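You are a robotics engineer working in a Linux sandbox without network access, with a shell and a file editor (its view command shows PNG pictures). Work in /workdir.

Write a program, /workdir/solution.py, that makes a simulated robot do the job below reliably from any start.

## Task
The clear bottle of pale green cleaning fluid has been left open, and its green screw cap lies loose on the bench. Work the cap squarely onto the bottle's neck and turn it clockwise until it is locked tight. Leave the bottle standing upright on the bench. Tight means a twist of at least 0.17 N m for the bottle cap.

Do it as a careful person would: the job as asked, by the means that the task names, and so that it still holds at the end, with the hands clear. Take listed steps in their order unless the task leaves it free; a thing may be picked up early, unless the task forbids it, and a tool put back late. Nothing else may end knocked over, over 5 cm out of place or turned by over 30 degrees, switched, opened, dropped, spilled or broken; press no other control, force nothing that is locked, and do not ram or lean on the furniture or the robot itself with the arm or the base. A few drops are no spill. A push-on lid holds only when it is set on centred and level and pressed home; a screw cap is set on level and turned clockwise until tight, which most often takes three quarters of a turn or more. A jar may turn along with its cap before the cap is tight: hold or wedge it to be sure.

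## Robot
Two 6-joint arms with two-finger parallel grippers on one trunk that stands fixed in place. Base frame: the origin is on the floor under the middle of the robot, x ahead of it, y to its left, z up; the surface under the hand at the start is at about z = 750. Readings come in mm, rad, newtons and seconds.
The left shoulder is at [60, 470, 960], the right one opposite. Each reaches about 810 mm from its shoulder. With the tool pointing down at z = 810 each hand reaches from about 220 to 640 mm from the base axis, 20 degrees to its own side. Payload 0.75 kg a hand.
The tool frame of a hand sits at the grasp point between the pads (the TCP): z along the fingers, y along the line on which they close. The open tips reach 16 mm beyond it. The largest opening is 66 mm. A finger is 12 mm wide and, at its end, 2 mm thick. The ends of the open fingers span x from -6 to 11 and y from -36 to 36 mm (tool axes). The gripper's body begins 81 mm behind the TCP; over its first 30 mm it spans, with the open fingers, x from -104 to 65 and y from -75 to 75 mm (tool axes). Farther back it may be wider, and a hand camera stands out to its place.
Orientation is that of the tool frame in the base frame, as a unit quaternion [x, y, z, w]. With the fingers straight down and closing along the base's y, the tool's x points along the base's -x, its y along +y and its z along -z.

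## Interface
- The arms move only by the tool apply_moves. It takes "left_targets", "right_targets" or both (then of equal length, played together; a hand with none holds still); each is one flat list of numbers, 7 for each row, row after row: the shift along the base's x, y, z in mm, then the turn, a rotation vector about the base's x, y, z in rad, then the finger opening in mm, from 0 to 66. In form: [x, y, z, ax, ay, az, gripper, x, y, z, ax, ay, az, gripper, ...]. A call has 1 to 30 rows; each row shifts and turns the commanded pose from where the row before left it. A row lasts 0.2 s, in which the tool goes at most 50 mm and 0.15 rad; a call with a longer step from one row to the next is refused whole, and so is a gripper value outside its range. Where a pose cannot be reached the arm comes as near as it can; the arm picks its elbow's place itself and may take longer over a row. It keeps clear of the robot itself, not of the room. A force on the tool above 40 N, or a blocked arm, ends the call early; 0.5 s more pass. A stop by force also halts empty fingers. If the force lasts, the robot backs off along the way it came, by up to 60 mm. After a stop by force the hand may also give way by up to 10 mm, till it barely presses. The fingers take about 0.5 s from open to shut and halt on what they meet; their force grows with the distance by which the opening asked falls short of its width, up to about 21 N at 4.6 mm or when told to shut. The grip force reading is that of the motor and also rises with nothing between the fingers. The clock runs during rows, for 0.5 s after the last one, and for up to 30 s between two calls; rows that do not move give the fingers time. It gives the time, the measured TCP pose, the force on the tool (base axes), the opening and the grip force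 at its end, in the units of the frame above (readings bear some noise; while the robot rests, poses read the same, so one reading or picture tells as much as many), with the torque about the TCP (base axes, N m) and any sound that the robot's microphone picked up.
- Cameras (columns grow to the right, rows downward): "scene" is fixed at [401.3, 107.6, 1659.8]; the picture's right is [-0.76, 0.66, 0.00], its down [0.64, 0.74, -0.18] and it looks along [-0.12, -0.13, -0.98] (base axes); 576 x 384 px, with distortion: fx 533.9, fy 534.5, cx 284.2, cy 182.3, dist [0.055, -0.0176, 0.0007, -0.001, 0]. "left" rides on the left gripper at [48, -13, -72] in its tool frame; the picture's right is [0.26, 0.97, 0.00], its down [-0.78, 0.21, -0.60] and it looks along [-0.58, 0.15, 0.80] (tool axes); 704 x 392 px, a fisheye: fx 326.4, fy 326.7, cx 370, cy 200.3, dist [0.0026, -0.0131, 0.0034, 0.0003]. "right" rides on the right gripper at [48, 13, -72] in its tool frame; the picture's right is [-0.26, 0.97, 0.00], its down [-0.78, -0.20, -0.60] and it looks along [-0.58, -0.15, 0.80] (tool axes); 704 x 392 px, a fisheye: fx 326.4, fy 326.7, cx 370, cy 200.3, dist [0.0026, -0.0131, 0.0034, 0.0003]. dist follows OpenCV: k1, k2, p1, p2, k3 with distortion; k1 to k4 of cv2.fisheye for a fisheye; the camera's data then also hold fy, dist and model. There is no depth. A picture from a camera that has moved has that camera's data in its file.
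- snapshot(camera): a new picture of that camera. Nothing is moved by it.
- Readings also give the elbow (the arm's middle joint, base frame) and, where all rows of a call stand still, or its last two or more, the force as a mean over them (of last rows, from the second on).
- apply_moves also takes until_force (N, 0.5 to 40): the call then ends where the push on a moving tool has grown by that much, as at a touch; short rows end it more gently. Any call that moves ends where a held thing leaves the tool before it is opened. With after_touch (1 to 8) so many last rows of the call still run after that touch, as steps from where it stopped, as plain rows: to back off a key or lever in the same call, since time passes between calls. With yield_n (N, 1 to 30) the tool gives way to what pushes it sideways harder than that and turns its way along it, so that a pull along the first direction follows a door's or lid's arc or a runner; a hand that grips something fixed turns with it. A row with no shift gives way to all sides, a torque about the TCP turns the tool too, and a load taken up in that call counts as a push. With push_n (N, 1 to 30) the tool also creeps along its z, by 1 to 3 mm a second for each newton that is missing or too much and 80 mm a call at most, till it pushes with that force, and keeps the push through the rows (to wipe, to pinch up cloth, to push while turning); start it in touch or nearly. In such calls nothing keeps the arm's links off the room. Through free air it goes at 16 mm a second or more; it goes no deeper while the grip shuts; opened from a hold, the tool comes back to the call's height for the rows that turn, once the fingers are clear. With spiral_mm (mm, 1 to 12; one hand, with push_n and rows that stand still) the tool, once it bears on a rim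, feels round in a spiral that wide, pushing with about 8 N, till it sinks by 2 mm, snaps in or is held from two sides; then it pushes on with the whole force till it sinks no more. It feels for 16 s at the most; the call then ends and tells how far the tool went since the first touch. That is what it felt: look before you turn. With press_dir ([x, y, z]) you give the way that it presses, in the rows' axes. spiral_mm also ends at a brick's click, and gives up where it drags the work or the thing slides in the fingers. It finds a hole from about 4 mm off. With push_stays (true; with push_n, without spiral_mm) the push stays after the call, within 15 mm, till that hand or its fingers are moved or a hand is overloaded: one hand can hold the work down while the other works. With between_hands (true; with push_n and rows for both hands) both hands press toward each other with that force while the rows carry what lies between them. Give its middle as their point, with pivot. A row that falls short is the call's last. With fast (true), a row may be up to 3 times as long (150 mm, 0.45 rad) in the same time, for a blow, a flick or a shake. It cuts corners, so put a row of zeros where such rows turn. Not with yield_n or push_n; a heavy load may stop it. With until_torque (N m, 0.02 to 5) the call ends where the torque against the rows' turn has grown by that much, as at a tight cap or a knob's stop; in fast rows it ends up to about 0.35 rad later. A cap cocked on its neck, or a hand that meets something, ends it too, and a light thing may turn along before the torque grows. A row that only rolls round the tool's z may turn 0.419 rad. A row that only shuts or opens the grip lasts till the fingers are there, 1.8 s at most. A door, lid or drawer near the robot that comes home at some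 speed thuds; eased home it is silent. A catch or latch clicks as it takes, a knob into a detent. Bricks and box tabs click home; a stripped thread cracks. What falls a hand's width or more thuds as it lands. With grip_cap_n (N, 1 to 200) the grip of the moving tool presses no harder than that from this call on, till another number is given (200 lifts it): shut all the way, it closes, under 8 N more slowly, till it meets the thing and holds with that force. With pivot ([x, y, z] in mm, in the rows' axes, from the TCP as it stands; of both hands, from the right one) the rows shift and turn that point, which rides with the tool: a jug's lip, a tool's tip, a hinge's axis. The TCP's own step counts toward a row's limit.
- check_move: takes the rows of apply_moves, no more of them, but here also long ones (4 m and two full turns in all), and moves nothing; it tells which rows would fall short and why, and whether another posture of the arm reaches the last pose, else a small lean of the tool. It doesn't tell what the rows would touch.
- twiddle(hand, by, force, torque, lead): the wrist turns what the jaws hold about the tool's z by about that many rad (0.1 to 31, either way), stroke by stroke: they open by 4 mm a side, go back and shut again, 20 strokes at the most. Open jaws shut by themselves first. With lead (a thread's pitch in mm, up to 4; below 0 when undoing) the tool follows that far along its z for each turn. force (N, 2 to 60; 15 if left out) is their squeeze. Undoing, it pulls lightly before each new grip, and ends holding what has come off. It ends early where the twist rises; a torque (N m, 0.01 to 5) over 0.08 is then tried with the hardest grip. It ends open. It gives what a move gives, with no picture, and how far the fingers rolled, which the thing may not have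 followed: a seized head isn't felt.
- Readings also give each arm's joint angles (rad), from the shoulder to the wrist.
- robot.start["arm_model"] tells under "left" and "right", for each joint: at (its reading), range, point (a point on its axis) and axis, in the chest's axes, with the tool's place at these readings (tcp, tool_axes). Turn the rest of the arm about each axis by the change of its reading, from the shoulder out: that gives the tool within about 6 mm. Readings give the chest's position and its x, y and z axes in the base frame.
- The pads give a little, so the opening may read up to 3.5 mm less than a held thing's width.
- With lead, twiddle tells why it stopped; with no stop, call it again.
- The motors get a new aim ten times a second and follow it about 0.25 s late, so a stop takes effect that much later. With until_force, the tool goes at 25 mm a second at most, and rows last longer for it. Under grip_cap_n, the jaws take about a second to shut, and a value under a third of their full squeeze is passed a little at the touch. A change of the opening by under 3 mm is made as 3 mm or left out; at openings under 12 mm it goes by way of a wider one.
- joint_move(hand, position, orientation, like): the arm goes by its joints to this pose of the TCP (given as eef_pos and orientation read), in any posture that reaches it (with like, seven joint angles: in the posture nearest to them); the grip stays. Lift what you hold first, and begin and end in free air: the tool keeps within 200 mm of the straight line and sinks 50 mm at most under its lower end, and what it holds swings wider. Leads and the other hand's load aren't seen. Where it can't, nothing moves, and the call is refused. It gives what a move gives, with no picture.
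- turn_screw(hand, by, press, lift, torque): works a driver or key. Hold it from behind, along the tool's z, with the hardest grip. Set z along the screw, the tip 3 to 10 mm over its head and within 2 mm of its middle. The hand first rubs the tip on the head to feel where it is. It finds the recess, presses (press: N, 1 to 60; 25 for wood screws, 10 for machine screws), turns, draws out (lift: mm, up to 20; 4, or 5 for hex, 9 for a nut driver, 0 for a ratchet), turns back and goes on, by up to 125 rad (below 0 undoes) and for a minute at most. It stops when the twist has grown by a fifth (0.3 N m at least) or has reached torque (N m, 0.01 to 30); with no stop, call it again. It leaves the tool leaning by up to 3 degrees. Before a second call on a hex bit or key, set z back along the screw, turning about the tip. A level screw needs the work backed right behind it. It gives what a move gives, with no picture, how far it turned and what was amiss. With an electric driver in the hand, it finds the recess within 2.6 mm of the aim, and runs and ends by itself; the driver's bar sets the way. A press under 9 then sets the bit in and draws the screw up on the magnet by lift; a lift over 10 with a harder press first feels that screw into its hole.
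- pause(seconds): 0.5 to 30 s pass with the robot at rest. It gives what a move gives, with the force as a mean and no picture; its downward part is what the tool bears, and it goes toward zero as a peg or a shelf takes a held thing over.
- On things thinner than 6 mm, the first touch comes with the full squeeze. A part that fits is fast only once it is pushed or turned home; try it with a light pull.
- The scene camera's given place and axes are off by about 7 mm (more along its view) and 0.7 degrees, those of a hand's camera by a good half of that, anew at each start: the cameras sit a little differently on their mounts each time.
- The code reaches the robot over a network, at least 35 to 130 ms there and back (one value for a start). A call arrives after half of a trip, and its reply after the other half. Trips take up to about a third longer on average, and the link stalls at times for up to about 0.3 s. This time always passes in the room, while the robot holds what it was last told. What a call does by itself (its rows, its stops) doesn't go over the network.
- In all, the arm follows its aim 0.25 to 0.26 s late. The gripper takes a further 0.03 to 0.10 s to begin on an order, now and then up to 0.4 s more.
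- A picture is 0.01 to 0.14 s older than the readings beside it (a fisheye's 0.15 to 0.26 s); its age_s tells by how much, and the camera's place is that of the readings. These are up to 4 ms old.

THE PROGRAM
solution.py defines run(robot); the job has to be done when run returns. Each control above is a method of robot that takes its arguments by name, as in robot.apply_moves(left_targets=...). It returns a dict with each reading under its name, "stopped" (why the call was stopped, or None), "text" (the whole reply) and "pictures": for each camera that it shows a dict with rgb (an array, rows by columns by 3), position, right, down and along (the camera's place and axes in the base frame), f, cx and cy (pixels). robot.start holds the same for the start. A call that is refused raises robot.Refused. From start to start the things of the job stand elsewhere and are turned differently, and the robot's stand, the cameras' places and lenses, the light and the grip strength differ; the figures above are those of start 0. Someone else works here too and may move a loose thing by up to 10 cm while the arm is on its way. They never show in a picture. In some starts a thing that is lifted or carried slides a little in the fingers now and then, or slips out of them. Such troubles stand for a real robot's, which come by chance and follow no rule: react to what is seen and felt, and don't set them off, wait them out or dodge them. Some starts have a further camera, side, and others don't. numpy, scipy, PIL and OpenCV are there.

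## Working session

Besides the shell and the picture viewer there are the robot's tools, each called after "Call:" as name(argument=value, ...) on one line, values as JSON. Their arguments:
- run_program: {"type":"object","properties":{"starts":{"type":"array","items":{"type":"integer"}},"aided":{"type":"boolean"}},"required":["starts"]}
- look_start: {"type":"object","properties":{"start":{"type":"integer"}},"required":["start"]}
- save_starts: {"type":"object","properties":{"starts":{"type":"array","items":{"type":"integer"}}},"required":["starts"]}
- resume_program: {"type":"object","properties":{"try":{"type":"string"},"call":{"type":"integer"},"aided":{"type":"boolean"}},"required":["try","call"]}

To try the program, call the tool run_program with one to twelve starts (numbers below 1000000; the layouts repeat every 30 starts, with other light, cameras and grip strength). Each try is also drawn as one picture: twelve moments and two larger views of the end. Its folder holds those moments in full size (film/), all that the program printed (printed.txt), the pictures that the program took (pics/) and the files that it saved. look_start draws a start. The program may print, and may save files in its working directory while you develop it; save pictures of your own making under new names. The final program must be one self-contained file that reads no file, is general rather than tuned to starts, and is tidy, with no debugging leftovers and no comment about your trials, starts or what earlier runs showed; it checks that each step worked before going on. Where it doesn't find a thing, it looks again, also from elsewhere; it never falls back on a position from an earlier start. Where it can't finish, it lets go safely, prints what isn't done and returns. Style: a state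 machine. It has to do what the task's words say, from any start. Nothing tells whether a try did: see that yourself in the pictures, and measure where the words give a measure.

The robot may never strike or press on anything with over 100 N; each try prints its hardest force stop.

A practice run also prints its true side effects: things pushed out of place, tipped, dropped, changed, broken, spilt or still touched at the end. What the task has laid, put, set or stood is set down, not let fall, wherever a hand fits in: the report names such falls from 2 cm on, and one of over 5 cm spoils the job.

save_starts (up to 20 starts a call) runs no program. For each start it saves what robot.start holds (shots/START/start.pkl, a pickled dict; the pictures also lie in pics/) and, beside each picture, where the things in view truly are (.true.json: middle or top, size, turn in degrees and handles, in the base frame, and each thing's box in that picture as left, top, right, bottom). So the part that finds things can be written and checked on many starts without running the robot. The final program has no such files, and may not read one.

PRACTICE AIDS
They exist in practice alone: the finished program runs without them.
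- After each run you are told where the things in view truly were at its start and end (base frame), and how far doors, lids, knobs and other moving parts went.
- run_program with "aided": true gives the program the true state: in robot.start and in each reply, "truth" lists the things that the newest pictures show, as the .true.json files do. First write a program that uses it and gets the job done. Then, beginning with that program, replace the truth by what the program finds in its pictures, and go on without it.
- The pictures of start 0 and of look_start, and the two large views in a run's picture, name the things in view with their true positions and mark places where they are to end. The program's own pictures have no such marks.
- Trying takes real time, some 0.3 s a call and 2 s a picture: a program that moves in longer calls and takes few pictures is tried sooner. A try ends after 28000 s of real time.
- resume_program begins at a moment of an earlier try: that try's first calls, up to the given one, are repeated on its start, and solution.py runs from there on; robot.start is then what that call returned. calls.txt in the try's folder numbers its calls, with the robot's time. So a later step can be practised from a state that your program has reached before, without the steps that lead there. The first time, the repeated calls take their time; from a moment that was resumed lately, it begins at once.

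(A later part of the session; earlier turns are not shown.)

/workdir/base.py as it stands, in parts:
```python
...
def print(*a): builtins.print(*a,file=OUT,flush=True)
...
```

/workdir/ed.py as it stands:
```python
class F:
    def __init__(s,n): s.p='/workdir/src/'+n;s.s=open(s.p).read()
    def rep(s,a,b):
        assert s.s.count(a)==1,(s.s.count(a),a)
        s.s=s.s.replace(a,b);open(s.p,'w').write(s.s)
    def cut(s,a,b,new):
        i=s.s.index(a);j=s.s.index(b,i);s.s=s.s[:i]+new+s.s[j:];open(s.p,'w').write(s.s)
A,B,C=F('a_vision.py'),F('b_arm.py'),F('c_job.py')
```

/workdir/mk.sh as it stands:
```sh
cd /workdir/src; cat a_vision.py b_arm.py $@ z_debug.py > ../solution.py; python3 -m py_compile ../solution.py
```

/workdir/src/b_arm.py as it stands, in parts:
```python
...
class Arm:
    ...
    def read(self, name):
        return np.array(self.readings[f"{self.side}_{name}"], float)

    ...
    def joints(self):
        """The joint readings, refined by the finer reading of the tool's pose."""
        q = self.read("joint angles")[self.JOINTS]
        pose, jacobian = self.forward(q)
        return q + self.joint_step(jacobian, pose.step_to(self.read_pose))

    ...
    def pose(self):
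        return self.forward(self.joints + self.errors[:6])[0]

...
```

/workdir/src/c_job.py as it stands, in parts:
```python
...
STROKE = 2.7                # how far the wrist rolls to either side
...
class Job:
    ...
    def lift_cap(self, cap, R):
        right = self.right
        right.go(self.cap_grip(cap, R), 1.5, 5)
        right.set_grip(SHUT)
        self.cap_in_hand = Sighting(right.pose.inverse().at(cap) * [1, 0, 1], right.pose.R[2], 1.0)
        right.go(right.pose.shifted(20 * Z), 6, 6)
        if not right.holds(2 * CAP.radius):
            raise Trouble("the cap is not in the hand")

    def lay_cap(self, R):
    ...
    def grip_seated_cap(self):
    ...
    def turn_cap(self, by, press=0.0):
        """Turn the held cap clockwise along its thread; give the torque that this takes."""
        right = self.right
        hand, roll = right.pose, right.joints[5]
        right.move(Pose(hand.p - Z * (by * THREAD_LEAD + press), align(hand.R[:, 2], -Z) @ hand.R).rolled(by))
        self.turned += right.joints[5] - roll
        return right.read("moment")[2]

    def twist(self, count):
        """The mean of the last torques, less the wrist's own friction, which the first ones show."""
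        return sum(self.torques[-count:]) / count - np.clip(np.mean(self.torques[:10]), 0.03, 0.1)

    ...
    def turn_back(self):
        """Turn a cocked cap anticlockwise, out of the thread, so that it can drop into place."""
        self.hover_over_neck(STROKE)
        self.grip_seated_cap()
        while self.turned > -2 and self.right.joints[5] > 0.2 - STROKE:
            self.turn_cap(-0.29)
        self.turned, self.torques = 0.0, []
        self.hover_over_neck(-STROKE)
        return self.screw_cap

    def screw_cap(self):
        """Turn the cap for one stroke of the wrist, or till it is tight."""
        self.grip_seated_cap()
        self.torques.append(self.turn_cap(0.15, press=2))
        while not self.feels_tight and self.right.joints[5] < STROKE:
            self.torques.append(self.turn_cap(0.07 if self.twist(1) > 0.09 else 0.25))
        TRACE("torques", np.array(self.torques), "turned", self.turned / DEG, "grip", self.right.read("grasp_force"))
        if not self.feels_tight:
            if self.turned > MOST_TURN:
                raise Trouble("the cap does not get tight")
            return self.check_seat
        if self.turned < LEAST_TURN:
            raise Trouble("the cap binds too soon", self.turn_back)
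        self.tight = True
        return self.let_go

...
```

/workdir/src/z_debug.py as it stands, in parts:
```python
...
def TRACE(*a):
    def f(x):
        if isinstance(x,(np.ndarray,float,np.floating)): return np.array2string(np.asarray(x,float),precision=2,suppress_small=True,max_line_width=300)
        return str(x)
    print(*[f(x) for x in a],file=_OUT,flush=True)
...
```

Call:
run_program(starts=[112,142,132,141,115,126,118,122,129,113])

```text
start 112: the program ran to its end; ended at 299 s after 188 calls; force stops 0; side effects: none; picture: runs/025_start112/film.png
truly, at the start (base frame, mm): cleaning fluid bottle middle [310.0, 80.0, 839.0], turned 166.0 degrees; fan rotor middle [499.0, 407.0, 1157.0], turned to -0.1 degrees (shut 0.0, open 360.0); tilting fan head middle [499.0, 437.0, 1157.0], turned to 0.4 degrees (shut 0.0, open 30.0); bottle cap middle [370.0, -50.0, 758.0], turned -90.0 degrees; speaker module middle [599.0, 206.0, 800.0], turned -85.0 degrees; speaker module middle [592.0, -77.0, 789.0], turned -88.0 degrees
truly, at the end (base frame, mm): cleaning fluid bottle middle [384.0, -60.0, 839.0], turned 169.0 degrees; bottle cap middle [384.0, -60.0, 923.0], turned 9.0 degrees; speaker module middle [592.0, -77.0, 789.0], turned -88.0 degrees; opened phone middle [642.0, -56.0, 789.0], turned -88.0 degrees; logic board middle [652.0, -64.0, 788.0], turned -88.0 degrees; opened phone middle [647.0, 230.0, 800.0], turned -85.0 degrees; logic board middle [657.0, 222.0, 799.0], turned -85.0 degrees; opened phone middle [659.0, 227.0, 793.0], turned -82.0 degrees; mobile phone middle [660.0, 224.0, 786.0], turned -88.0 degrees; repair mat middle [700.0, -50.0, 786.0], turned -88.0 degrees; rear camera middle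 [703.0, -74.0, 789.0], turned -88.0 degrees; tweezer arm middle [659.0, -186.0, 792.0], turned to 3.2 degrees (shut 0.0, open 3.0); curved tweezers middle [668.0, -189.0, 787.0], turned -5.0 degrees; connector plate middle [725.0, 8.0, 786.0], turned -87.0 degrees; left folding leg middle [718.0, 93.0, 760.0], turned to 0.1 degrees (shut 0.0, open 102.0); lap desk middle [717.0, -22.0, 766.0], turned -90.0 degrees
truly, parts that move: fan rotor turns from 0 (shut) to 360 (open) degrees: -0.1 at the start, -0.1 to -0.1 on the way, -0.1 at the end; tilting fan head turns from 0 (shut) to 30 (open) degrees: 0.4 at the start, 0.4 to 0.4 on the way, 0.4 at the end; tweezer arm turns from 0 (shut) to 3 (open) degrees: 3.2 at the start, 3.2 to 3.2 on the way, 3.2 at the end; fan dial turns from 0 (shut) to 120 (open) degrees: 0 at the start, 0 to 0 on the way, 0 at the end; lamp switch turns from -12 (shut) to 12 (open) degrees: 12 at the start, 12 to 12 on the way, 12 at the end; left folding leg turns from 0 (shut) to 102 (open) degrees: 0.1 at the start, 0.1 to 0.1 on the way, 0.1 at the end; right folding leg turns from 0 (shut) to 102 (open) degrees: 0.1 at the start, 0.1 to 0.1 on the way, 0.1 at the end; flat screwdriver swivel turns from 0 (shut) to 360 (open) degrees: 0 at the start, 0 to 0 on the way, 0 at the end
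Done: the cap is tight after 295 degrees, at 0.34 N m.

start 142: the simulator could not run this start; take another

start 132: the program ran to its end; ended at 294 s after 191 calls; force stops 0; side effects: none; picture: runs/025_start132/film.png
truly, at the start (base frame, mm): cleaning fluid bottle middle [329.0, 180.0, 839.0], turned -71.0 degrees; fan rotor middle [497.0, 459.0, 1156.0], turned to -0.2 degrees (shut 0.0, open 360.0); bottle cap middle [370.0, 0.0, 758.0], turned -90.0 degrees; tilting fan head middle [497.0, 489.0, 1157.0], turned to -0.0 degrees (shut 0.0, open 30.0); fan dial middle [466.0, 531.0, 951.0], turned to 0.0 degrees (shut 0.0, open 120.0); speaker module middle [592.0, -27.0, 789.0], turned -88.0 degrees; speaker module middle [599.0, 256.0, 800.0], turned -85.0 degrees; table fan middle [501.0, 524.0, 935.0], turned -90.0 degrees; opened phone middle [642.0, -6.0, 789.0], turned -88.0 degrees; logic board middle [652.0, -14.0, 788.0], turned -88.0 degrees; opened phone middle [647.0, 280.0, 800.0], turned -85.0 degrees
truly, at the end (base frame, mm): cleaning fluid bottle middle [381.0, -68.0, 839.0], turned -67.0 degrees; bottle cap middle [381.0, -68.0, 923.0], turned 43.0 degrees; speaker module middle [592.0, -27.0, 789.0], turned -88.0 degrees; opened phone middle [642.0, -6.0, 789.0], turned -88.0 degrees; logic board middle [652.0, -14.0, 788.0], turned -88.0 degrees; tweezer arm middle [659.0, -136.0, 792.0], turned to 3.2 degrees (shut 0.0, open 3.0); curved tweezers middle [669.0, -139.0, 787.0], turned -5.0 degrees; rear camera middle [703.0, -24.0, 789.0], turned -88.0 degrees; repair mat middle [700.0, 0.0, 786.0], turned -88.0 degrees; lap desk middle [717.0, 28.0, 766.0], turned -90.0 degrees; connector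 plate middle [725.0, 58.0, 786.0], turned -87.0 degrees; opened phone middle [647.0, 280.0, 800.0], turned -85.0 degrees; opened phone middle [659.0, 277.0, 793.0], turned -82.0 degrees; mobile phone middle [660.0, 274.0, 786.0], turned -88.0 degrees; left folding leg middle [718.0, 143.0, 760.0], turned to 0.1 degrees (shut 0.0, open 102.0); right folding leg middle [718.0, -87.0, 760.0], turned to 0.1 degrees (shut 0.0, open 102.0)
truly, parts that move: fan rotor turns from 0 (shut) to 360 (open) degrees: -0.2 at the start, -0.2 to -0.2 on the way, -0.2 at the end; tilting fan head turns from 0 (shut) to 30 (open) degrees: -0 at the start, -0 to -0 on the way, -0 at the end; fan dial turns from 0 (shut) to 120 (open) degrees: 0 at the start, 0 to 0 on the way, 0 at the end; tweezer arm turns from 0 (shut) to 3 (open) degrees: 3.2 at the start, 3.2 to 3.2 on the way, 3.2 at the end; cross screwdriver swivel turns from 0 (shut) to 360 (open) degrees: -1.6 at the start, -1.6 to -1.6 on the way, -1.6 at the end; lamp switch turns from -12 (shut) to 12 (open) degrees: 12 at the start, 12 to 12 on the way, 12 at the end; left folding leg turns from 0 (shut) to 102 (open) degrees: 0.1 at the start, 0.1 to 0.1 on the way, 0.1 at the end; right folding leg turns from 0 (shut) to 102 (open) degrees: 0.1 at the start, 0.1 to 0.1 on the way, 0.1 at the end
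Done: the cap is tight after 270 degrees, at 0.50 N m.

start 141: the program ran to its end; ended at 365 s after 235 calls; force stops 0; side effects: none; picture: runs/025_start141/film.png
truly, at the start (base frame, mm): cleaning fluid bottle middle [341.0, 149.0, 839.0], turned -47.0 degrees; fan rotor middle [497.0, 460.0, 1156.0], turned to -0.2 degrees (shut 0.0, open 360.0); bottle cap middle [370.0, 0.0, 758.0], turned -90.0 degrees; tilting fan head middle [497.0, 489.0, 1157.0], turned to -0.0 degrees (shut 0.0, open 30.0); fan dial middle [466.0, 531.0, 951.0], turned to 0.0 degrees (shut 0.0, open 120.0); speaker module middle [592.0, -27.0, 789.0], turned -88.0 degrees; opened phone middle [642.0, -6.0, 789.0], turned -88.0 degrees; speaker module middle [599.0, 256.0, 800.0], turned -85.0 degrees; logic board middle [652.0, -14.0, 788.0], turned -88.0 degrees; table fan middle [501.0, 524.0, 935.0], turned -90.0 degrees; tweezer arm middle [659.0, -136.0, 792.0], turned to 3.2 degrees (shut 0.0, open 3.0); curved tweezers middle [669.0, -139.0, 787.0], turned -5.0 degrees; opened phone middle [647.0, 280.0, 800.0], turned -85.0 degrees; rear camera middle [703.0, -24.0, 789.0], turned -88.0 degrees; logic board middle [657.0, 273.0, 799.0], turned -85.0 degrees; opened phone middle [659.0, 278.0, 793.0], turned -81.0 degrees
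truly, at the end (base frame, mm): cleaning fluid bottle middle [386.0, -84.0, 839.0], turned -24.0 degrees; bottle cap middle [386.0, -84.0, 923.0], turned 87.0 degrees; speaker module middle [592.0, -27.0, 789.0], turned -88.0 degrees; opened phone middle [642.0, -6.0, 789.0], turned -88.0 degrees; logic board middle [652.0, -14.0, 788.0], turned -88.0 degrees; tweezer arm middle [659.0, -136.0, 792.0], turned to 3.2 degrees (shut 0.0, open 3.0); curved tweezers middle [669.0, -139.0, 787.0], turned -5.0 degrees; rear camera middle [703.0, -24.0, 789.0], turned -88.0 degrees; repair mat middle [700.0, 0.0, 786.0], turned -88.0 degrees; lap desk middle [717.0, 28.0, 766.0], turned -90.0 degrees; right folding leg middle [718.0, -87.0, 760.0], turned to 0.1 degrees (shut 0.0, open 102.0); opened phone middle [647.0, 280.0, 800.0], turned -85.0 degrees; left folding leg middle [718.0, 143.0, 760.0], turned to 0.1 degrees (shut 0.0, open 102.0); opened phone middle [659.0, 278.0, 793.0], turned -81.0 degrees; mobile phone middle [660.0, 274.0, 786.0], turned -88.0 degrees; front camera middle [753.0, -10.0, 787.0], turned -88.0 degrees
truly, parts that move: fan rotor turns from 0 (shut) to 360 (open) degrees: -0.2 at the start, -0.2 to -0.2 on the way, -0.2 at the end; tilting fan head turns from 0 (shut) to 30 (open) degrees: -0 at the start, -0 to -0 on the way, -0 at the end; fan dial turns from 0 (shut) to 120 (open) degrees: 0 at the start, 0 to 0 on the way, 0 at the end; tweezer arm turns from 0 (shut) to 3 (open) degrees: 3.2 at the start, 3.2 to 3.2 on the way, 3.2 at the end; cross screwdriver swivel turns from 0 (shut) to 360 (open) degrees: -1.6 at the start, -1.6 to -1.6 on the way, -1.6 at the end; lamp switch turns from -12 (shut) to 12 (open) degrees: 12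 at the start, 12 to 12 on the way, 12 at the end; left folding leg turns from 0 (shut) to 102 (open) degrees: 0.1 at the start, 0.1 to 0.1 on the way, 0.1 at the end; right folding leg turns from 0 (shut) to 102 (open) degrees: 0.1 at the start, 0.1 to 0.1 on the way, 0.1 at the end
Done: the cap is tight after 582 degrees, at 0.50 N m.

start 115: the program ran to its end; ended at 405 s after 257 calls; force stops 0; side effects: none; picture: runs/025_start115/film.png
truly, at the start (base frame, mm): cleaning fluid bottle middle [341.0, 129.0, 839.0], turned 46.0 degrees; bottle cap middle [420.0, 0.0, 758.0], turned -90.0 degrees; fan rotor middle [547.0, 459.0, 1156.0], turned to -0.2 degrees (shut 0.0, open 360.0); tilting fan head middle [547.0, 489.0, 1157.0], turned to -0.0 degrees (shut 0.0, open 30.0); fan dial middle [516.0, 531.0, 951.0], turned to 0.0 degrees (shut 0.0, open 120.0); speaker module middle [642.0, -27.0, 789.0], turned -88.0 degrees; opened phone middle [692.0, -6.0, 789.0], turned -88.0 degrees; speaker module middle [649.0, 256.0, 800.0], turned -85.0 degrees; logic board middle [702.0, -14.0, 788.0], turned -88.0 degrees; table fan middle [551.0, 524.0, 935.0], turned -90.0 degrees; tweezer arm middle [709.0, -136.0, 792.0], turned to 3.2 degrees (shut 0.0, open 3.0); curved tweezers middle [719.0, -139.0, 787.0], turned -5.0 degrees
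truly, at the end (base frame, mm): cleaning fluid bottle middle [371.0, -70.0, 839.0], turned 44.0 degrees; bottle cap middle [371.0, -70.0, 923.0], turned -149.0 degrees; speaker module middle [642.0, -27.0, 789.0], turned -88.0 degrees; opened phone middle [692.0, -6.0, 789.0], turned -88.0 degrees; logic board middle [702.0, -14.0, 788.0], turned -88.0 degrees; speaker module middle [649.0, 256.0, 800.0], turned -85.0 degrees; curved tweezers middle [719.0, -139.0, 787.0], turned -5.0 degrees; tweezer arm middle [709.0, -136.0, 792.0], turned to 3.2 degrees (shut 0.0, open 3.0); repair mat middle [750.0, 0.0, 786.0], turned -88.0 degrees
truly, parts that move: fan rotor turns from 0 (shut) to 360 (open) degrees: -0.2 at the start, -0.2 to -0.2 on the way, -0.2 at the end; tilting fan head turns from 0 (shut) to 30 (open) degrees: -0 at the start, -0 to -0 on the way, -0 at the end; fan dial turns from 0 (shut) to 120 (open) degrees: 0 at the start, 0 to 0 on the way, 0 at the end; tweezer arm turns from 0 (shut) to 3 (open) degrees: 3.2 at the start, 3.2 to 3.2 on the way, 3.2 at the end; cross screwdriver swivel turns from 0 (shut) to 360 (open) degrees: -1.6 at the start, -1.6 to -1.6 on the way, -1.6 at the end; lamp switch turns from -12 (shut) to 12 (open) degrees: 12 at the start, 12 to 12 on the way, 12 at the end; left folding leg turns from 0 (shut) to 102 (open) degrees: 0.1 at the start, 0.1 to 0.1 on the way, 0.1 at the end; right folding leg turns from 0 (shut) to 102 (open) degrees: 0.1 at the start, 0.1 to 0.1 on the way, 0.1 at the end
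seat_cap: the cap slides in the fingers
Done: the cap is tight after 409 degrees, at 0.40 N m.

start 126: the program ran to its end; ended at 448 s after 290 calls; force stops 0; side effects: none; picture: runs/025_start126/film.png
truly, at the start (base frame, mm): cleaning fluid bottle middle [345.0, 71.0, 839.0], turned -27.0 degrees; fan rotor middle [547.0, 409.0, 1156.0], turned to -0.2 degrees (shut 0.0, open 360.0); tilting fan head middle [547.0, 439.0, 1157.0], turned to -0.0 degrees (shut 0.0, open 30.0); bottle cap middle [420.0, -50.0, 758.0], turned -90.0 degrees
truly, at the end (base frame, mm): cleaning fluid bottle middle [367.0, -67.0, 839.0], turned -23.0 degrees; bottle cap middle [367.0, -67.0, 923.0], turned 3.0 degrees; speaker module middle [642.0, -77.0, 789.0], turned -88.0 degrees; opened phone middle [692.0, -56.0, 789.0], turned -88.0 degrees; logic board middle [702.0, -64.0, 788.0], turned -88.0 degrees; opened phone middle [697.0, 230.0, 800.0], turned -85.0 degrees; logic board middle [707.0, 222.0, 799.0], turned -85.0 degrees; tweezer arm middle [709.0, -186.0, 792.0], turned to 3.2 degrees (shut 0.0, open 3.0); curved tweezers middle [718.0, -189.0, 787.0], turned -5.0 degrees; opened phone middle [709.0, 227.0, 793.0], turned -82.0 degrees; mobile phone middle [710.0, 224.0, 786.0], turned -88.0 degrees
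truly, parts that move: fan rotor turns from 0 (shut) to 360 (open) degrees: -0.2 at the start, -0.2 to -0.2 on the way, -0.2 at the end; tilting fan head turns from 0 (shut) to 30 (open) degrees: -0 at the start, -0 to -0 on the way, -0 at the end; tweezer arm turns from 0 (shut) to 3 (open) degrees: 3.2 at the start, 3.2 to 3.2 on the way, 3.2 at the end; fan dial turns from 0 (shut) to 120 (open) degrees: 0 at the start, 0 to 0 on the way, 0 at the end; cross screwdriver swivel turns from 0 (shut) to 360 (open) degrees: -1.6 at the start, -1.6 to -1.6 on the way, -1.6 at the end; lamp switch turns from -12 (shut) to 12 (open) degrees: 12 at the start, 12 to 12 on the way, 12 at the end; left folding leg turns from 0 (shut) to 102 (open) degrees: 0.1 at the start, 0.1 to 0.1 on the way, 0.1 at the end; right folding leg turns from 0 (shut) to 102 (open) degrees: 0.1 at the start, 0.1 to 0.1 on the way, 0.1 at the end
Done: the cap is tight after 274 degrees, at 0.41 N m.

start 118: the program ran to its end; ended at 284 s after 187 calls; force stops 0; side effects: none; picture: runs/025_start118/film.png
truly, at the start (base frame, mm): cleaning fluid bottle middle [344.0, 102.0, 839.0], turned 121.0 degrees; bottle cap middle [420.0, -100.0, 758.0], turned -90.0 degrees; fan rotor middle [547.0, 360.0, 1156.0], turned to -0.2 degrees (shut 0.0, open 360.0); tilting fan head middle [547.0, 389.0, 1157.0], turned to -0.0 degrees (shut 0.0, open 30.0); speaker module middle [642.0, -127.0, 789.0], turned -88.0 degrees; opened phone middle [692.0, -106.0, 789.0], turned -88.0 degrees; logic board middle [702.0, -114.0, 788.0], turned -88.0 degrees
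truly, at the end (base frame, mm): cleaning fluid bottle middle [378.0, -68.0, 839.0], turned 117.0 degrees; bottle cap middle [378.0, -68.0, 923.0], turned 5.0 degrees; speaker module middle [649.0, 156.0, 800.0], turned -85.0 degrees; speaker module middle [642.0, -127.0, 789.0], turned -88.0 degrees; opened phone middle [692.0, -106.0, 789.0], turned -88.0 degrees; opened phone middle [697.0, 180.0, 800.0], turned -85.0 degrees; logic board middle [707.0, 173.0, 799.0], turned -85.0 degrees; logic board middle [702.0, -114.0, 788.0], turned -88.0 degrees; opened phone middle [709.0, 178.0, 793.0], turned -81.0 degrees; mobile phone middle [710.0, 174.0, 786.0], turned -88.0 degrees; tweezer arm middle [709.0, -236.0, 792.0], turned to 3.2 degrees (shut 0.0, open 3.0)
truly, parts that move: fan rotor turns from 0 (shut) to 360 (open) degrees: -0.2 at the start, -0.2 to -0.2 on the way, -0.2 at the end; tilting fan head turns from 0 (shut) to 30 (open) degrees: -0 at the start, -0 to -0 on the way, -0 at the end; tweezer arm turns from 0 (shut) to 3 (open) degrees: 3.2 at the start, 3.2 to 3.2 on the way, 3.2 at the end; fan dial turns from 0 (shut) to 120 (open) degrees: 0 at the start, 0 to 0 on the way, 0 at the end; lamp switch turns from -12 (shut) to 12 (open) degrees: 12 at the start, 12 to 12 on the way, 12 at the end; left folding leg turns from 0 (shut) to 102 (open) degrees: 0.1 at the start, 0.1 to 0.1 on the way, 0.1 at the end; right folding leg turns from 0 (shut) to 102 (open) degrees: 0.1 at the start, 0.1 to 0.1 on the way, 0.1 at the end
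Done: the cap is tight after 277 degrees, at 0.40 N m.

start 122: the program ran to its end; ended at 306 s after 199 calls; force stops 0; side effects: none; picture: runs/025_start122/film.png
truly, at the start (base frame, mm): cleaning fluid bottle middle [354.0, 153.0, 839.0], turned -55.0 degrees; bottle cap middle [420.0, -50.0, 758.0], turned -90.0 degrees; fan rotor middle [547.0, 410.0, 1156.0], turned to -0.2 degrees (shut 0.0, open 360.0); tilting fan head middle [547.0, 439.0, 1157.0], turned to -0.0 degrees (shut 0.0, open 30.0); speaker module middle [642.0, -77.0, 789.0], turned -88.0 degrees; opened phone middle [692.0, -56.0, 789.0], turned -88.0 degrees; logic board middle [702.0, -64.0, 788.0], turned -88.0 degrees; speaker module middle [649.0, 206.0, 800.0], turned -85.0 degrees
truly, at the end (base frame, mm): cleaning fluid bottle middle [391.0, -69.0, 839.0], turned -48.0 degrees; bottle cap middle [391.0, -69.0, 923.0], turned -14.0 degrees; speaker module middle [642.0, -77.0, 789.0], turned -88.0 degrees; speaker module middle [649.0, 206.0, 800.0], turned -85.0 degrees; opened phone middle [692.0, -56.0, 789.0], turned -88.0 degrees; logic board middle [702.0, -64.0, 788.0], turned -88.0 degrees; opened phone middle [697.0, 230.0, 800.0], turned -85.0 degrees; logic board middle [707.0, 223.0, 799.0], turned -85.0 degrees; opened phone middle [709.0, 228.0, 793.0], turned -81.0 degrees; mobile phone middle [710.0, 224.0, 786.0], turned -88.0 degrees; repair mat middle [750.0, -50.0, 786.0], turned -88.0 degrees; curved tweezers middle [719.0, -189.0, 787.0], turned -5.0 degrees; tweezer arm middle [709.0, -186.0, 792.0], turned to 3.2 degrees (shut 0.0, open 3.0)
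truly, parts that move: fan rotor turns from 0 (shut) to 360 (open) degrees: -0.2 at the start, -0.2 to -0.2 on the way, -0.2 at the end; tilting fan head turns from 0 (shut) to 30 (open) degrees: -0 at the start, -0 to -0 on the way, -0 at the end; tweezer arm turns from 0 (shut) to 3 (open) degrees: 3.2 at the start, 3.2 to 3.2 on the way, 3.2 at the end; fan dial turns from 0 (shut) to 120 (open) degrees: 0 at the start, 0 to 0 on the way, 0 at the end; cross screwdriver swivel turns from 0 (shut) to 360 (open) degrees: -1.6 at the start, -1.6 to -1.6 on the way, -1.6 at the end; lamp switch turns from -12 (shut) to 12 (open) degrees: 12 at the start, 12 to 12 on the way, 12 at the end; left folding leg turns from 0 (shut) to 102 (open) degrees: 0.1 at the start, 0.1 to 0.1 on the way, 0.1 at the end; right folding leg turns from 0 (shut) to 102 (open) degrees: 0.1 at the start, 0.1 to 0.1 on the way, 0.1 at the end
Done: the cap is tight after 293 degrees, at 0.29 N m.

start 129: the program ran to its end; ended at 294 s after 189 calls; force stops 0; side effects: none; picture: runs/025_start129/film.png
truly, at the start (base frame, mm): cleaning fluid bottle middle [353.0, 139.0, 839.0], turned -170.0 degrees; fan rotor middle [547.0, 459.0, 1156.0], turned to -0.2 degrees (shut 0.0, open 360.0); tilting fan head middle [547.0, 489.0, 1157.0], turned to -0.0 degrees (shut 0.0, open 30.0); bottle cap middle [420.0, 0.0, 758.0], turned -90.0 degrees; speaker module middle [649.0, 256.0, 800.0], turned -85.0 degrees; table fan middle [551.0, 524.0, 935.0], turned -90.0 degrees; opened phone middle [697.0, 280.0, 800.0], turned -85.0 degrees
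truly, at the end (base frame, mm): cleaning fluid bottle middle [384.0, -70.0, 839.0], turned -173.0 degrees; bottle cap middle [384.0, -70.0, 923.0], turned -16.0 degrees; speaker module middle [642.0, -27.0, 789.0], turned -88.0 degrees; opened phone middle [692.0, -6.0, 789.0], turned -88.0 degrees; logic board middle [702.0, -14.0, 788.0], turned -88.0 degrees; curved tweezers middle [719.0, -139.0, 787.0], turned -5.0 degrees; tweezer arm middle [709.0, -136.0, 792.0], turned to 3.2 degrees (shut 0.0, open 3.0); repair mat middle [750.0, 0.0, 786.0], turned -88.0 degrees
truly, parts that move: fan rotor turns from 0 (shut) to 360 (open) degrees: -0.2 at the start, -0.2 to -0.2 on the way, -0.2 at the end; tilting fan head turns from 0 (shut) to 30 (open) degrees: -0 at the start, -0 to -0 on the way, -0 at the end; tweezer arm turns from 0 (shut) to 3 (open) degrees: 3.2 at the start, 3.2 to 3.2 on the way, 3.2 at the end; fan dial turns from 0 (shut) to 120 (open) degrees: 0 at the start, 0 to 0 on the way, 0 at the end; lamp switch turns from -12 (shut) to 12 (open) degrees: 12 at the start, 12 to 12 on the way, 12 at the end; left folding leg turns from 0 (shut) to 102 (open) degrees: 0.1 at the start, 0.1 to 0.1 on the way, 0.1 at the end; right folding leg turns from 0 (shut) to 102 (open) degrees: 0.1 at the start, 0.1 to 0.1 on the way, 0.1 at the end; cross screwdriver swivel turns from 0 (shut) to 360 (open) degrees: -1.6 at the start, -1.6 to -1.6 on the way, -1.6 at the end
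Done: the cap is tight after 285 degrees, at 0.37 N m.

start 113: the program ran to its end; ended at 293 s after 193 calls; force stops 0; side effects: none; picture: runs/025_start113/film.png
truly, at the start (base frame, mm): cleaning fluid bottle middle [418.0, 199.0, 839.0], turned -49.0 degrees; bottle cap middle [470.0, 0.0, 758.0], turned -90.0 degrees; fan rotor middle [597.0, 459.0, 1156.0], turned to -0.2 degrees (shut 0.0, open 360.0); tilting fan head middle [597.0, 489.0, 1157.0], turned to -0.0 degrees (shut 0.0, open 30.0)
truly, at the end (base frame, mm): cleaning fluid bottle middle [385.0, -65.0, 839.0], turned -72.0 degrees; bottle cap middle [385.0, -65.0, 923.0], turned -15.0 degrees; speaker module middle [692.0, -27.0, 789.0], turned -88.0 degrees; opened phone middle [742.0, -6.0, 789.0], turned -88.0 degrees; logic board middle [752.0, -14.0, 788.0], turned -88.0 degrees; speaker module middle [699.0, 256.0, 800.0], turned -85.0 degrees
truly, parts that move: fan rotor turns from 0 (shut) to 360 (open) degrees: -0.2 at the start, -0.2 to -0.2 on the way, -0.2 at the end; tilting fan head turns from 0 (shut) to 30 (open) degrees: -0 at the start, -0 to -0 on the way, -0 at the end; tweezer arm turns from 0 (shut) to 3 (open) degrees: 3.2 at the start, 3.2 to 3.2 on the way, 3.2 at the end; fan dial turns from 0 (shut) to 120 (open) degrees: 0 at the start, 0 to 0 on the way, 0 at the end; left folding leg turns from 0 (shut) to 102 (open) degrees: 0.1 at the start, 0.1 to 0.1 on the way, 0.1 at the end; right folding leg turns from 0 (shut) to 102 (open) degrees: 0.1 at the start, 0.1 to 0.1 on the way, 0.1 at the end; lamp switch turns from -12 (shut) to 12 (open) degrees: 12 at the start, 12 to 12 on the way, 12 at the end
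Done: the cap is tight after 297 degrees, at 0.37 N m.
```

```bash
cd /workdir; python3 st.py 025_start141 025_start115 025_start126 | cut -c1-800; grep -l "robot's body" runs/02[35]*/out.txt; sed -n '/===== screw_cap/,$p' runs/025_start141/out.txt | grep -E "^#.*apply|=====" | sed "s/  */ /g; s/apply r //; s/ t [0-9.]* *$//" | awk 'NR<=28 || (NR>34 && NR<46)' | cut -c1-140
```

```text
025_start141 c1951/0.18 c2068/0.19 |FB |GB 0.80/0.54 |PC att90,44 ih(0.1 -0.0 9.4 -1°) |CB 0 0 0 0 0 0 0 |SB |GB 0.80/0.50 |FN ih(0.1 0.5 9.5 1°) 1.00/0.96 1.00/1.00 |SC ih(0.8 0.6 8.8 3°) o(-0.7 -0.7 31.0) o(-1.1 -1.0 15.7) |CS 1.00/0.96 seat [-1.01 -1.94 0.28] |SCr free0.01 max0.05 turned310 grip25 |CS 1.00/0.97 seat [0.13 -1.12 2.41] |SCr free0.01 max0.69 turned582 grip25 |LG 1.00/0.97 seat [-0.13 -2.42 -0.35] |CR |CL
025_start115 c1828/0.19 c2455/0.19 |FB |GB 0.75/0.65 |PC att78,-1 ih(1.4 0.5 11.2 -12°) |CB 0 0 0 0 0 0 |SB |GB 0.75/0.69 |FN ih(1.5 0.7 11.3 -11°) 0.93/0.88 1.00/0.92 |SC ih(2.9 0.8 14.9 -10°) !!the cap slides in the fingers |WR |PC att90,-1 ih(-0.5 0.3 10.4 -0°) |FN ih(-0.7 0.9 10.7 0°) 1.00/0.93 0.97/0.83 |SC ih(0.0 0.8 10.1 2°) o(-0.7 0.0 31.0) o(-1.0 -0.5 17.0) |CS 1.00/0.86 seat [-0.28 -0.5 0.09] |SCr free0.01 max0.11 turned324 grip33 |CS 1.00/0.88 seat [-0.08 0.41 -0.29] |SCr free0.01 max0.48 turned409 grip33 |LG 1.00/0.93 seat [0.01 -0.13 -0.52] |CR |CL
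025_start126 c1743/0.19 c1788/0.22 |FB |GB 0.76/0.60 |PC |CB 16 |SB |GB 0.76/0.61 |PC |CB 0 0 0 |SB |GB 0.73/0.79 |PC att90,0 ih(1.7 0.2 9.7 -1°) |CB -1 |SB |GB 0.75/0.72 |CB 19 |SB |GB 0.74/0.75 |CB -1 0 -1 -1 -1 -1 -2 |SB |GB 0.78/0.62 |FN ih(1.7 0.1 10.3 -0°) 1.00/0.97 1.00/0.99 |SC ih(2.5 0.4 9.9 2°) o(-0.4 -0.0 30.1) o(-0.8 -0.6 15.2) |CS 1.00/0.86 seat [-1.58 -0.91 0.34] |SCr free0.06 max0.61 turned274 grip33 |LG 1.00/0.93 seat [-3.79 0.1 -0.6] |CR |CL
runs/023_start112/out.txt
===== screw_cap
#153 6r [0.8 1.8 -13.6] [2.3 -2.2 -4.5] > [386.3 -78.5 945.5] q7 -2.62 F [7.0 9.7 1.7] M [-0.35 0.31 -0.01] w 47.9 0.
#154 5r [-0.8 -1.7 9.3] [1.0 -0.4 -0.3] > [385.3 -80.4 954.5] q7 -2.62 F [3.2 3.7 0.3] M [-0.08 0.2 0.0] w 47.9 0.1
#155 8r [0.2 0.3 -19.7] [-0.1 -0.2 0.1] > [384.7 -80.7 935.5] q7 -2.62 F [9.9 12.0 3.6] M [-0.31 0.3 -0.03] w 47.9 0.
#156 4r [0.8 0.6 -0.7] [-0.2 -0.2 0.1] > [386.7 -80.6 936.4] q7 -2.62 F [4.1 5.7 1.8] M [-0.36 0.32 0.01] w 47.9 0.1
#157 4r [-1.2 0.5 -1.6] [-0.1 0.3 -0.1] > [385.2 -79.9 936.4] q7 -2.62 F [-9.4 -11.6 -5.2] M [0.37 -0.26 0.01] w 47.9 0.1
#158 4r [0.3 -0.2 -1.6] [0.1 0.2 -0.1] > [384.3 -80.0 931.2] q7 -2.61 F [-4.4 -5.8 -1.4] M [-0.1 0.12 0.01] w 47.9 0.2
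#159 4r [1.2 -0.1 3.6] [0.2 -0.4 0.1] > [387.0 -79.1 934.6] q7 -2.62 F [10.7 13.4 2.9] M [-0.46 0.24 -0.03] w 47.9 0.1
#160 4r [-1.5 -1.0 0.2] [-0.1 0.3 0.1] > [385.6 -81.4 931.8] q7 -2.61 F [2.7 2.1 -2.6] M [0.25 -0.14 -0.03] w 47.9 0.
#161 4r [-0.1 1.3 3.0] [0.4 -0.1 0.0] > [384.3 -80.2 932.2] q7 -2.62 F [1.3 0.8 -4.5] M [0.26 -0.15 -0.02] w 47.9 0.1
#162 4r [1.2 0.1 2.6] [0.2 -0.4 -0.2] > [384.6 -80.2 932.8] q7 -2.62 F [4.0 5.6 -3.5] M [-0.09 0.15 -0.03] w 47.9 0.
#163 4r [0.0 0.0 0.0] [0.0 0.0 0.0] > [385.0 -80.2 933.2] q7 -2.62 F [7.0 8.1 -0.5] M [-0.33 0.33 -0.04] w 31.9 24.9
#164 5r [0.0 0.0 -2.1] [0.1 -0.2 -8.6] > [385.6 -80.2 933.4] q7 -2.46 F [-3.2 -2.9 0.3] M [0.14 -0.1 0.01] w 31.9 25.1
#165 6r [-0.0 -0.0 -0.2] [0.8 0.4 -14.3] > [385.3 -80.2 932.9] q7 -2.21 F [2.2 4.1 -0.6] M [0.15 -0.02 0.0] w 31.9 25.3
#166 6r [0.0 -0.0 -0.2] [0.6 0.2 -14.3] > [385.8 -80.2 933.5] q7 -1.96 F [0.1 -1.0 -0.7] M [0.36 -0.15 0.04] w 31.9 25.6
#167 6r [0.0 -0.0 -0.2] [0.6 0.4 -14.3] > [386.6 -79.6 938.4] q7 -1.7 F [1.6 1.6 0.3] M [-0.18 0.2 -0.01] w 31.9 24.5
#168 6r [0.0 -0.0 -0.2] [0.8 0.6 -14.3] > [387.2 -79.3 940.1] q7 -1.46 F [-2.8 -2.3 -2.1] M [0.33 -0.17 0.02] w 31.9 24.6
#169 6r [0.0 -0.0 -0.2] [0.5 0.4 -14.3] > [387.0 -80.0 938.6] q7 -1.21 F [1.7 2.5 0.1] M [-0.21 0.16 -0.04] w 31.9 25.9
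#170 6r [-0.0 -0.0 -0.2] [1.1 0.2 -14.3] > [386.8 -80.2 937.0] q7 -0.96 F [-0.8 -0.6 -2.7] M [0.05 0.02 0.0] w 31.9 25.3
#171 6r [0.0 -0.0 -0.2] [0.4 0.3 -14.3] > [386.9 -79.7 938.5] q7 -0.71 F [-4.8 -4.2 -3.8] M [0.37 -0.32 -0.02] w 31.9 24.8
#172 6r [-0.0 -0.0 -0.2] [0.8 0.3 -14.3] > [386.2 -79.9 937.1] q7 -0.46 F [-0.9 -1.0 -1.7] M [-0.13 -0.06 0.05] w 31.9 25.3
#173 6r [-0.0 -0.0 -0.2] [0.9 0.3 -14.3] > [386.4 -80.2 937.1] q7 -0.21 F [1.8 2.4 -0.7] M [-0.21 0.15 -0.03] w 31.9 24.8
#174 6r [-0.0 -0.0 -0.2] [1.0 0.4 -14.3] > [386.0 -80.2 936.4] q7 0.04 F [2.8 3.7 -1.3] M [0.06 -0.03 -0.04] w 31.9 25.1
#175 6r [-0.0 -0.0 -0.2] [0.6 0.2 -14.3] > [386.1 -80.9 936.5] q7 0.29 F [-0.7 -0.4 -1.3] M [-0.05 0.09 -0.02] w 31.9 24.6
#176 6r [-0.0 -0.0 -0.2] [0.9 0.3 -14.3] > [386.4 -80.5 936.6] q7 0.55 F [9.1 11.1 2.5] M [-0.34 0.25 -0.04] w 31.9 24.8
#177 6r [-0.0 -0.0 -0.2] [0.8 0.4 -14.3] > [385.6 -80.8 936.0] q7 0.79 F [-5.9 -6.6 -4.8] M [0.05 0.05 0.02] w 31.9 24.7
#178 6r [-0.0 -0.0 -0.2] [0.9 0.4 -14.3] > [386.0 -80.9 936.4] q7 1.04 F [-4.4 -4.8 -2.2] M [-0.18 0.24 0.0] w 31.9 25.3
#179 6r [0.0 -0.0 -0.2] [0.6 0.2 -14.3] > [386.3 -80.7 936.4] q7 1.29 F [3.7 4.7 0.6] M [-0.02 0.17 0.04] w 31.9 25.
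===== check_seat
#186 4r [0.0 0.0 0.0] [0.0 0.0 0.0] > [386.7 -80.6 935.5] q7 2.8 F [1.6 2.9 0.2] M [-0.23 0.26 0.0] w 47.9 0.1
#187 8r [-0.0 -0.1 27.3] [-0.0 -0.0 -0.1] > [388.0 -79.3 962.8] q7 2.79 F [11.1 11.6 4.6] M [-0.31 0.29 0.03] w 47.9 0.
#188 4r [-2.5 -0.9 -3.0] [0.4 0.3 -4.8] > [385.1 -80.6 959.3] q7 2.88 F [1.9 1.2 -1.1] M [-0.04 0.1 0.01] w 47.9 0.1
#189 30r [1.3 0.5 -1.8] [-5.1 0.1 166.2] > [386.4 -81.5 966.8] q7 -0.03 F [-8.9 -12.2 -2.6] M [0.43 -0.23 -0.01] w 47.9 0.
#190 2r [-1.2 -0.5 1.8] [0.2 -0.0 -0.1] > [385.4 -81.0 966.7] q7 -0.03 F [-5.7 -8.4 -0.7] M [0.29 -0.17 -0.02] w 47.9 0.
#191 30r [-0.0 0.0 0.0] [1.0 4.3 153.1] > [383.8 -80.0 968.0] q7 -2.7 F [-15.4 -17.9 -5.7] M [0.4 -0.28 -0.03] w 47.9 0.
===== screw_cap
#194 6r [1.6 -0.3 -13.3] [2.7 -3.8 -4.3] > [385.9 -80.8 945.9] q7 -2.62 F [-1.1 -1.8 -1.9] M [-0.04 0.08 -0.03] w 47.9 0.
#195 5r [-0.4 0.6 8.9] [0.9 -0.6 0.1] > [385.5 -79.8 955.4] q7 -2.62 F [-0.3 2.5 -0.9] M [-0.02 0.05 -0.01] w 47.9 0.1
#196 9r [0.0 -0.3 -20.6] [-0.1 0.0 0.0] > [384.7 -81.1 936.2] q7 -2.62 F [-8.5 -9.6 -5.0] M [0.39 -0.26 0.0] w 47.9 0.
```

```bash
cd /workdir && cat > zz.py <<'E'
import glob,re,sys,numpy as np
for d in sorted(sum([glob.glob('runs/'+p) for p in sys.argv[1:]],[])):
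    try: T=open(d+'/out.txt').read()
    except: continue
    if '===== screw_cap' not in T: continue
    s=T.split('===== screw_cap')[1].split('=====')[0]
    R=[(float(m[1]),float(m[2])) for m in re.finditer(r'> \[\S+ \S+ (\S+)\].* F \[\S+ \S+ (\S+)\].* w 3\d',s)]
    z=np.array(R)
    print(d[5:],re.findall(r'turned (\d+)',T)[-1],' '.join('%.1f'%v for v in z[1:11,0]-z[0,0]),'end %.1f'%(z[-1,0]-z[0,0]),'Fz %.1f max %.1f'%(z[:,1].mean(),z[:,1].max()))
E
python3 zz.py '023*' '025*'
```

```text
023_start100 274 -0.3 -0.4 -0.5 -0.7 -0.8 -0.9 -1.1 -1.5 -1.6 -1.8 end -3.0 Fz 1.1 max 7.3
023_start101 332 -0.1 0.0 2.0 0.1 -0.1 -0.2 -0.9 -1.0 -1.1 -1.3 end -2.8 Fz -0.1 max 4.5
023_start102 298 1.1 0.9 -0.3 -0.5 -0.6 -0.6 -0.8 -1.0 -1.3 -1.5 end -3.2 Fz 2.3 max 11.0
023_start104 276 -0.1 -0.2 -0.3 -0.5 -0.7 -1.0 -1.2 -1.2 -0.9 -1.0 end -3.2 Fz 2.0 max 9.6
023_start105 382 1.5 0.9 0.9 1.1 1.2 1.1 0.0 -0.2 -0.5 -0.4 end -0.3 Fz -3.9 max 4.9
023_start106 291 -0.1 -0.2 -0.3 -0.6 -0.7 -0.8 -1.0 -1.1 -1.4 -1.5 end -3.2 Fz 5.4 max 11.4
023_start107 272 -0.1 -0.2 -0.5 -0.6 -0.5 -0.4 -0.5 -0.6 -0.8 -0.9 end -2.7 Fz 1.4 max 6.8
023_start108 275 -0.2 -0.2 -0.6 -0.8 -0.9 -1.1 -1.0 -1.1 -1.3 -1.5 end -3.1 Fz 1.1 max 7.5
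023_start109 272 -0.2 -0.1 -0.2 -0.4 -0.6 -1.0 -1.1 -1.1 -1.4 -1.5 end -2.8 Fz 0.8 max 6.3
023_start110 270 -0.1 -0.1 -0.2 -0.4 -0.8 -1.0 -1.2 -1.3 -1.5 -1.4 end -3.0 Fz 3.1 max 9.0
023_start111 289 -0.1 -0.2 -0.4 -0.6 -0.8 -1.0 -1.2 -1.3 -1.5 -1.7 end -3.4 Fz 2.9 max 8.6
025_start112 295 -0.2 -0.4 -0.4 -0.6 -0.8 -0.9 -1.1 -1.3 -1.5 -1.6 end -2.9 Fz 1.4 max 9.3
025_start113 297 0.0 -0.1 -0.2 -0.4 -0.6 -0.7 -0.8 -1.0 -1.2 -1.4 end -3.1 Fz 0.6 max 7.7
025_start115 409 1.6 1.6 1.4 1.8 0.8 0.9 3.5 2.1 3.4 0.1 end -2.1 Fz -1.8 max 3.6
025_start118 276 -0.2 0.0 0.0 -0.6 0.2 -0.4 -0.6 -0.8 -0.1 -0.9 end -0.9 Fz 0.4 max 2.6
025_start122 292 0.0 -0.3 -0.3 -0.8 -1.0 -1.2 -1.3 -1.4 -1.7 -1.6 end -3.3 Fz 3.6 max 9.4
025_start126 274 -0.2 -0.2 -0.4 -0.5 -0.6 -1.1 -1.2 -1.4 -1.3 -1.7 end -2.6 Fz 1.9 max 7.3
025_start129 285 -1.7 -1.8 -2.0 -2.1 -2.3 -2.3 -2.4 -2.6 -2.9 -3.1 end -4.4 Fz 0.1 max 1.4
025_start132 269 -0.1 -0.1 -0.3 -0.5 -0.6 -1.1 -1.2 -1.3 -1.5 -1.5 end -3.1 Fz 3.6 max 12.0
025_start141 581 0.2 -0.3 0.3 5.2 6.9 5.4 3.8 5.3 3.9 3.9 end 2.2 Fz -1.2 max 2.5
```

```bash
cd /workdir && grep -h -o "heard[^']*" runs/01[5-9]*/out.txt runs/02*/out.txt | sort | uniq -c; python3 - <<'E'
from ed import *
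C.cut('''        self.grip_seated_cap()
        self.torques.append(self.turn_cap(0.15''','''        TRACE("torques"''','''        right = self.right
        self.grip_seated_cap()
        level = right.pose.p[2]
        self.torques.append(self.turn_cap(0.15, press=4))
        while not self.feels_tight and right.joints[5] < STROKE:
            risen = max(right.pose.p[2] - level, 0)
            self.torques.append(self.turn_cap(0.07 if self.twist(1) > 0.09 else 0.25, press=risen))
''')
E
sh mk.sh c_job.py; grep -h torques runs/02[35]*/out.txt | sed 's/  */ /g; s/0\././g' | awk '{n=NF; s=""; for(i=n-15;i<=n;i++) s=s" "$i; print s}'
```

```text
      1 heard: thud
      1 heard: thud, thud, thud
 .02 .08 .06 .11 .11 .18 .2 .22 .26 .35 .39 .46] turned 274.12 grip 26.1
 -.01 .06 .06 .04 .04 .05 .08 .05 .11 .12 .07 .19] turned 309.22 grip 33.2
 .05 .08 .05 .11 .12 .07 .19 .26 .3 .39 .29 .34] turned 332.49 grip 32.2
 .06 .05 .05 .04 .09 .09 .14 .24 .32 .36 .38 .64] turned 298.41 grip 33.3
 .06 .05 .01 -.04 .04 .06 .08 .12 .24 .39 .42 .51] turned 276.67 grip 32.5
 .05 .06 .04 .07 . .03 .06 .01 -.03 .05 -.02 .03] turned 309.65 grip 26.3
 .01 -.03 .05 -.02 .03 -.01 -.01 -.01 .11 .35 .42 .48] turned 382.14 grip 25.9
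 . .09 . -.02 -.02 -.01 -.03 .18 .17 .12 .37 .51] turned 291.04 grip 31.7
 .09 .04 .09 .06 . .11 .05 .05 .13 .41 .3 .55] turned 272.53 grip 31.8
 .01 .07 -.05 .03 .09 .21 .16 .28 .3 .34 .34 .36] turned 275.04 grip 25.8
 .05 .07 .06 .04 .05 .07 .06 .02 .1 .31 .35 .55] turned 272.38 grip 22.9
 .07 .07 .09 .05 .05 .07 .18 .22 .28 .28 .33 .42] turned 27.99 grip 32.8
 -.04 -.01 .07 .03 .13 .18 .26 .23 .23 .36 .33 .43] turned 289.04 grip 24.1
 -.04 .08 .05 -.01 .07 .06 .15 .3 .37 .36 .34 .47] turned 295.34 grip 31.2
 .06 .08 .01 .19 .26 .22 .25 .32 .34 .37 .39 .48] turned 297. grip 25.6
 -.02 .07 .05 .05 .06 .04 .1 .1 .06 .02 .07 -.03] turned 324.47 grip 33.3
 .07 -.03 . .04 .06 .05 .22 .19 .29 .29 .37 .48] turned 409.07 grip 32.8
 .03 .01 .07 .05 .11 .08 .02 .12 .33 .37 .41 .47] turned 276.52 grip 32.8
 . .05 .05 .08 .18 .25 .33 .32 .33 .32 .28 .41] turned 292.87 grip 21.7
 .1 .07 .03 .09 .05 .21 .24 .32 .28 .32 .34 .61] turned 274.27 grip 32.7
 .01 -.02 .06 .05 . .03 .21 .17 .27 .34 .38 .42] turned 285.05 grip 32.9
 .02 .01 -.03 .03 .03 .01 .14 .23 .36 .27 .4 .66] turned 269.82 grip 32.9
 -.04 -.02 -.04 .02 . .04 -.03 .01 -.02 -.04 .01 -.01] turned 31.13 grip 25.
 .03 .04 -.02 .05 .04 -.02 -.02 -.01 .1 .32 .38 .69] turned 581.96 grip 25.3
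```

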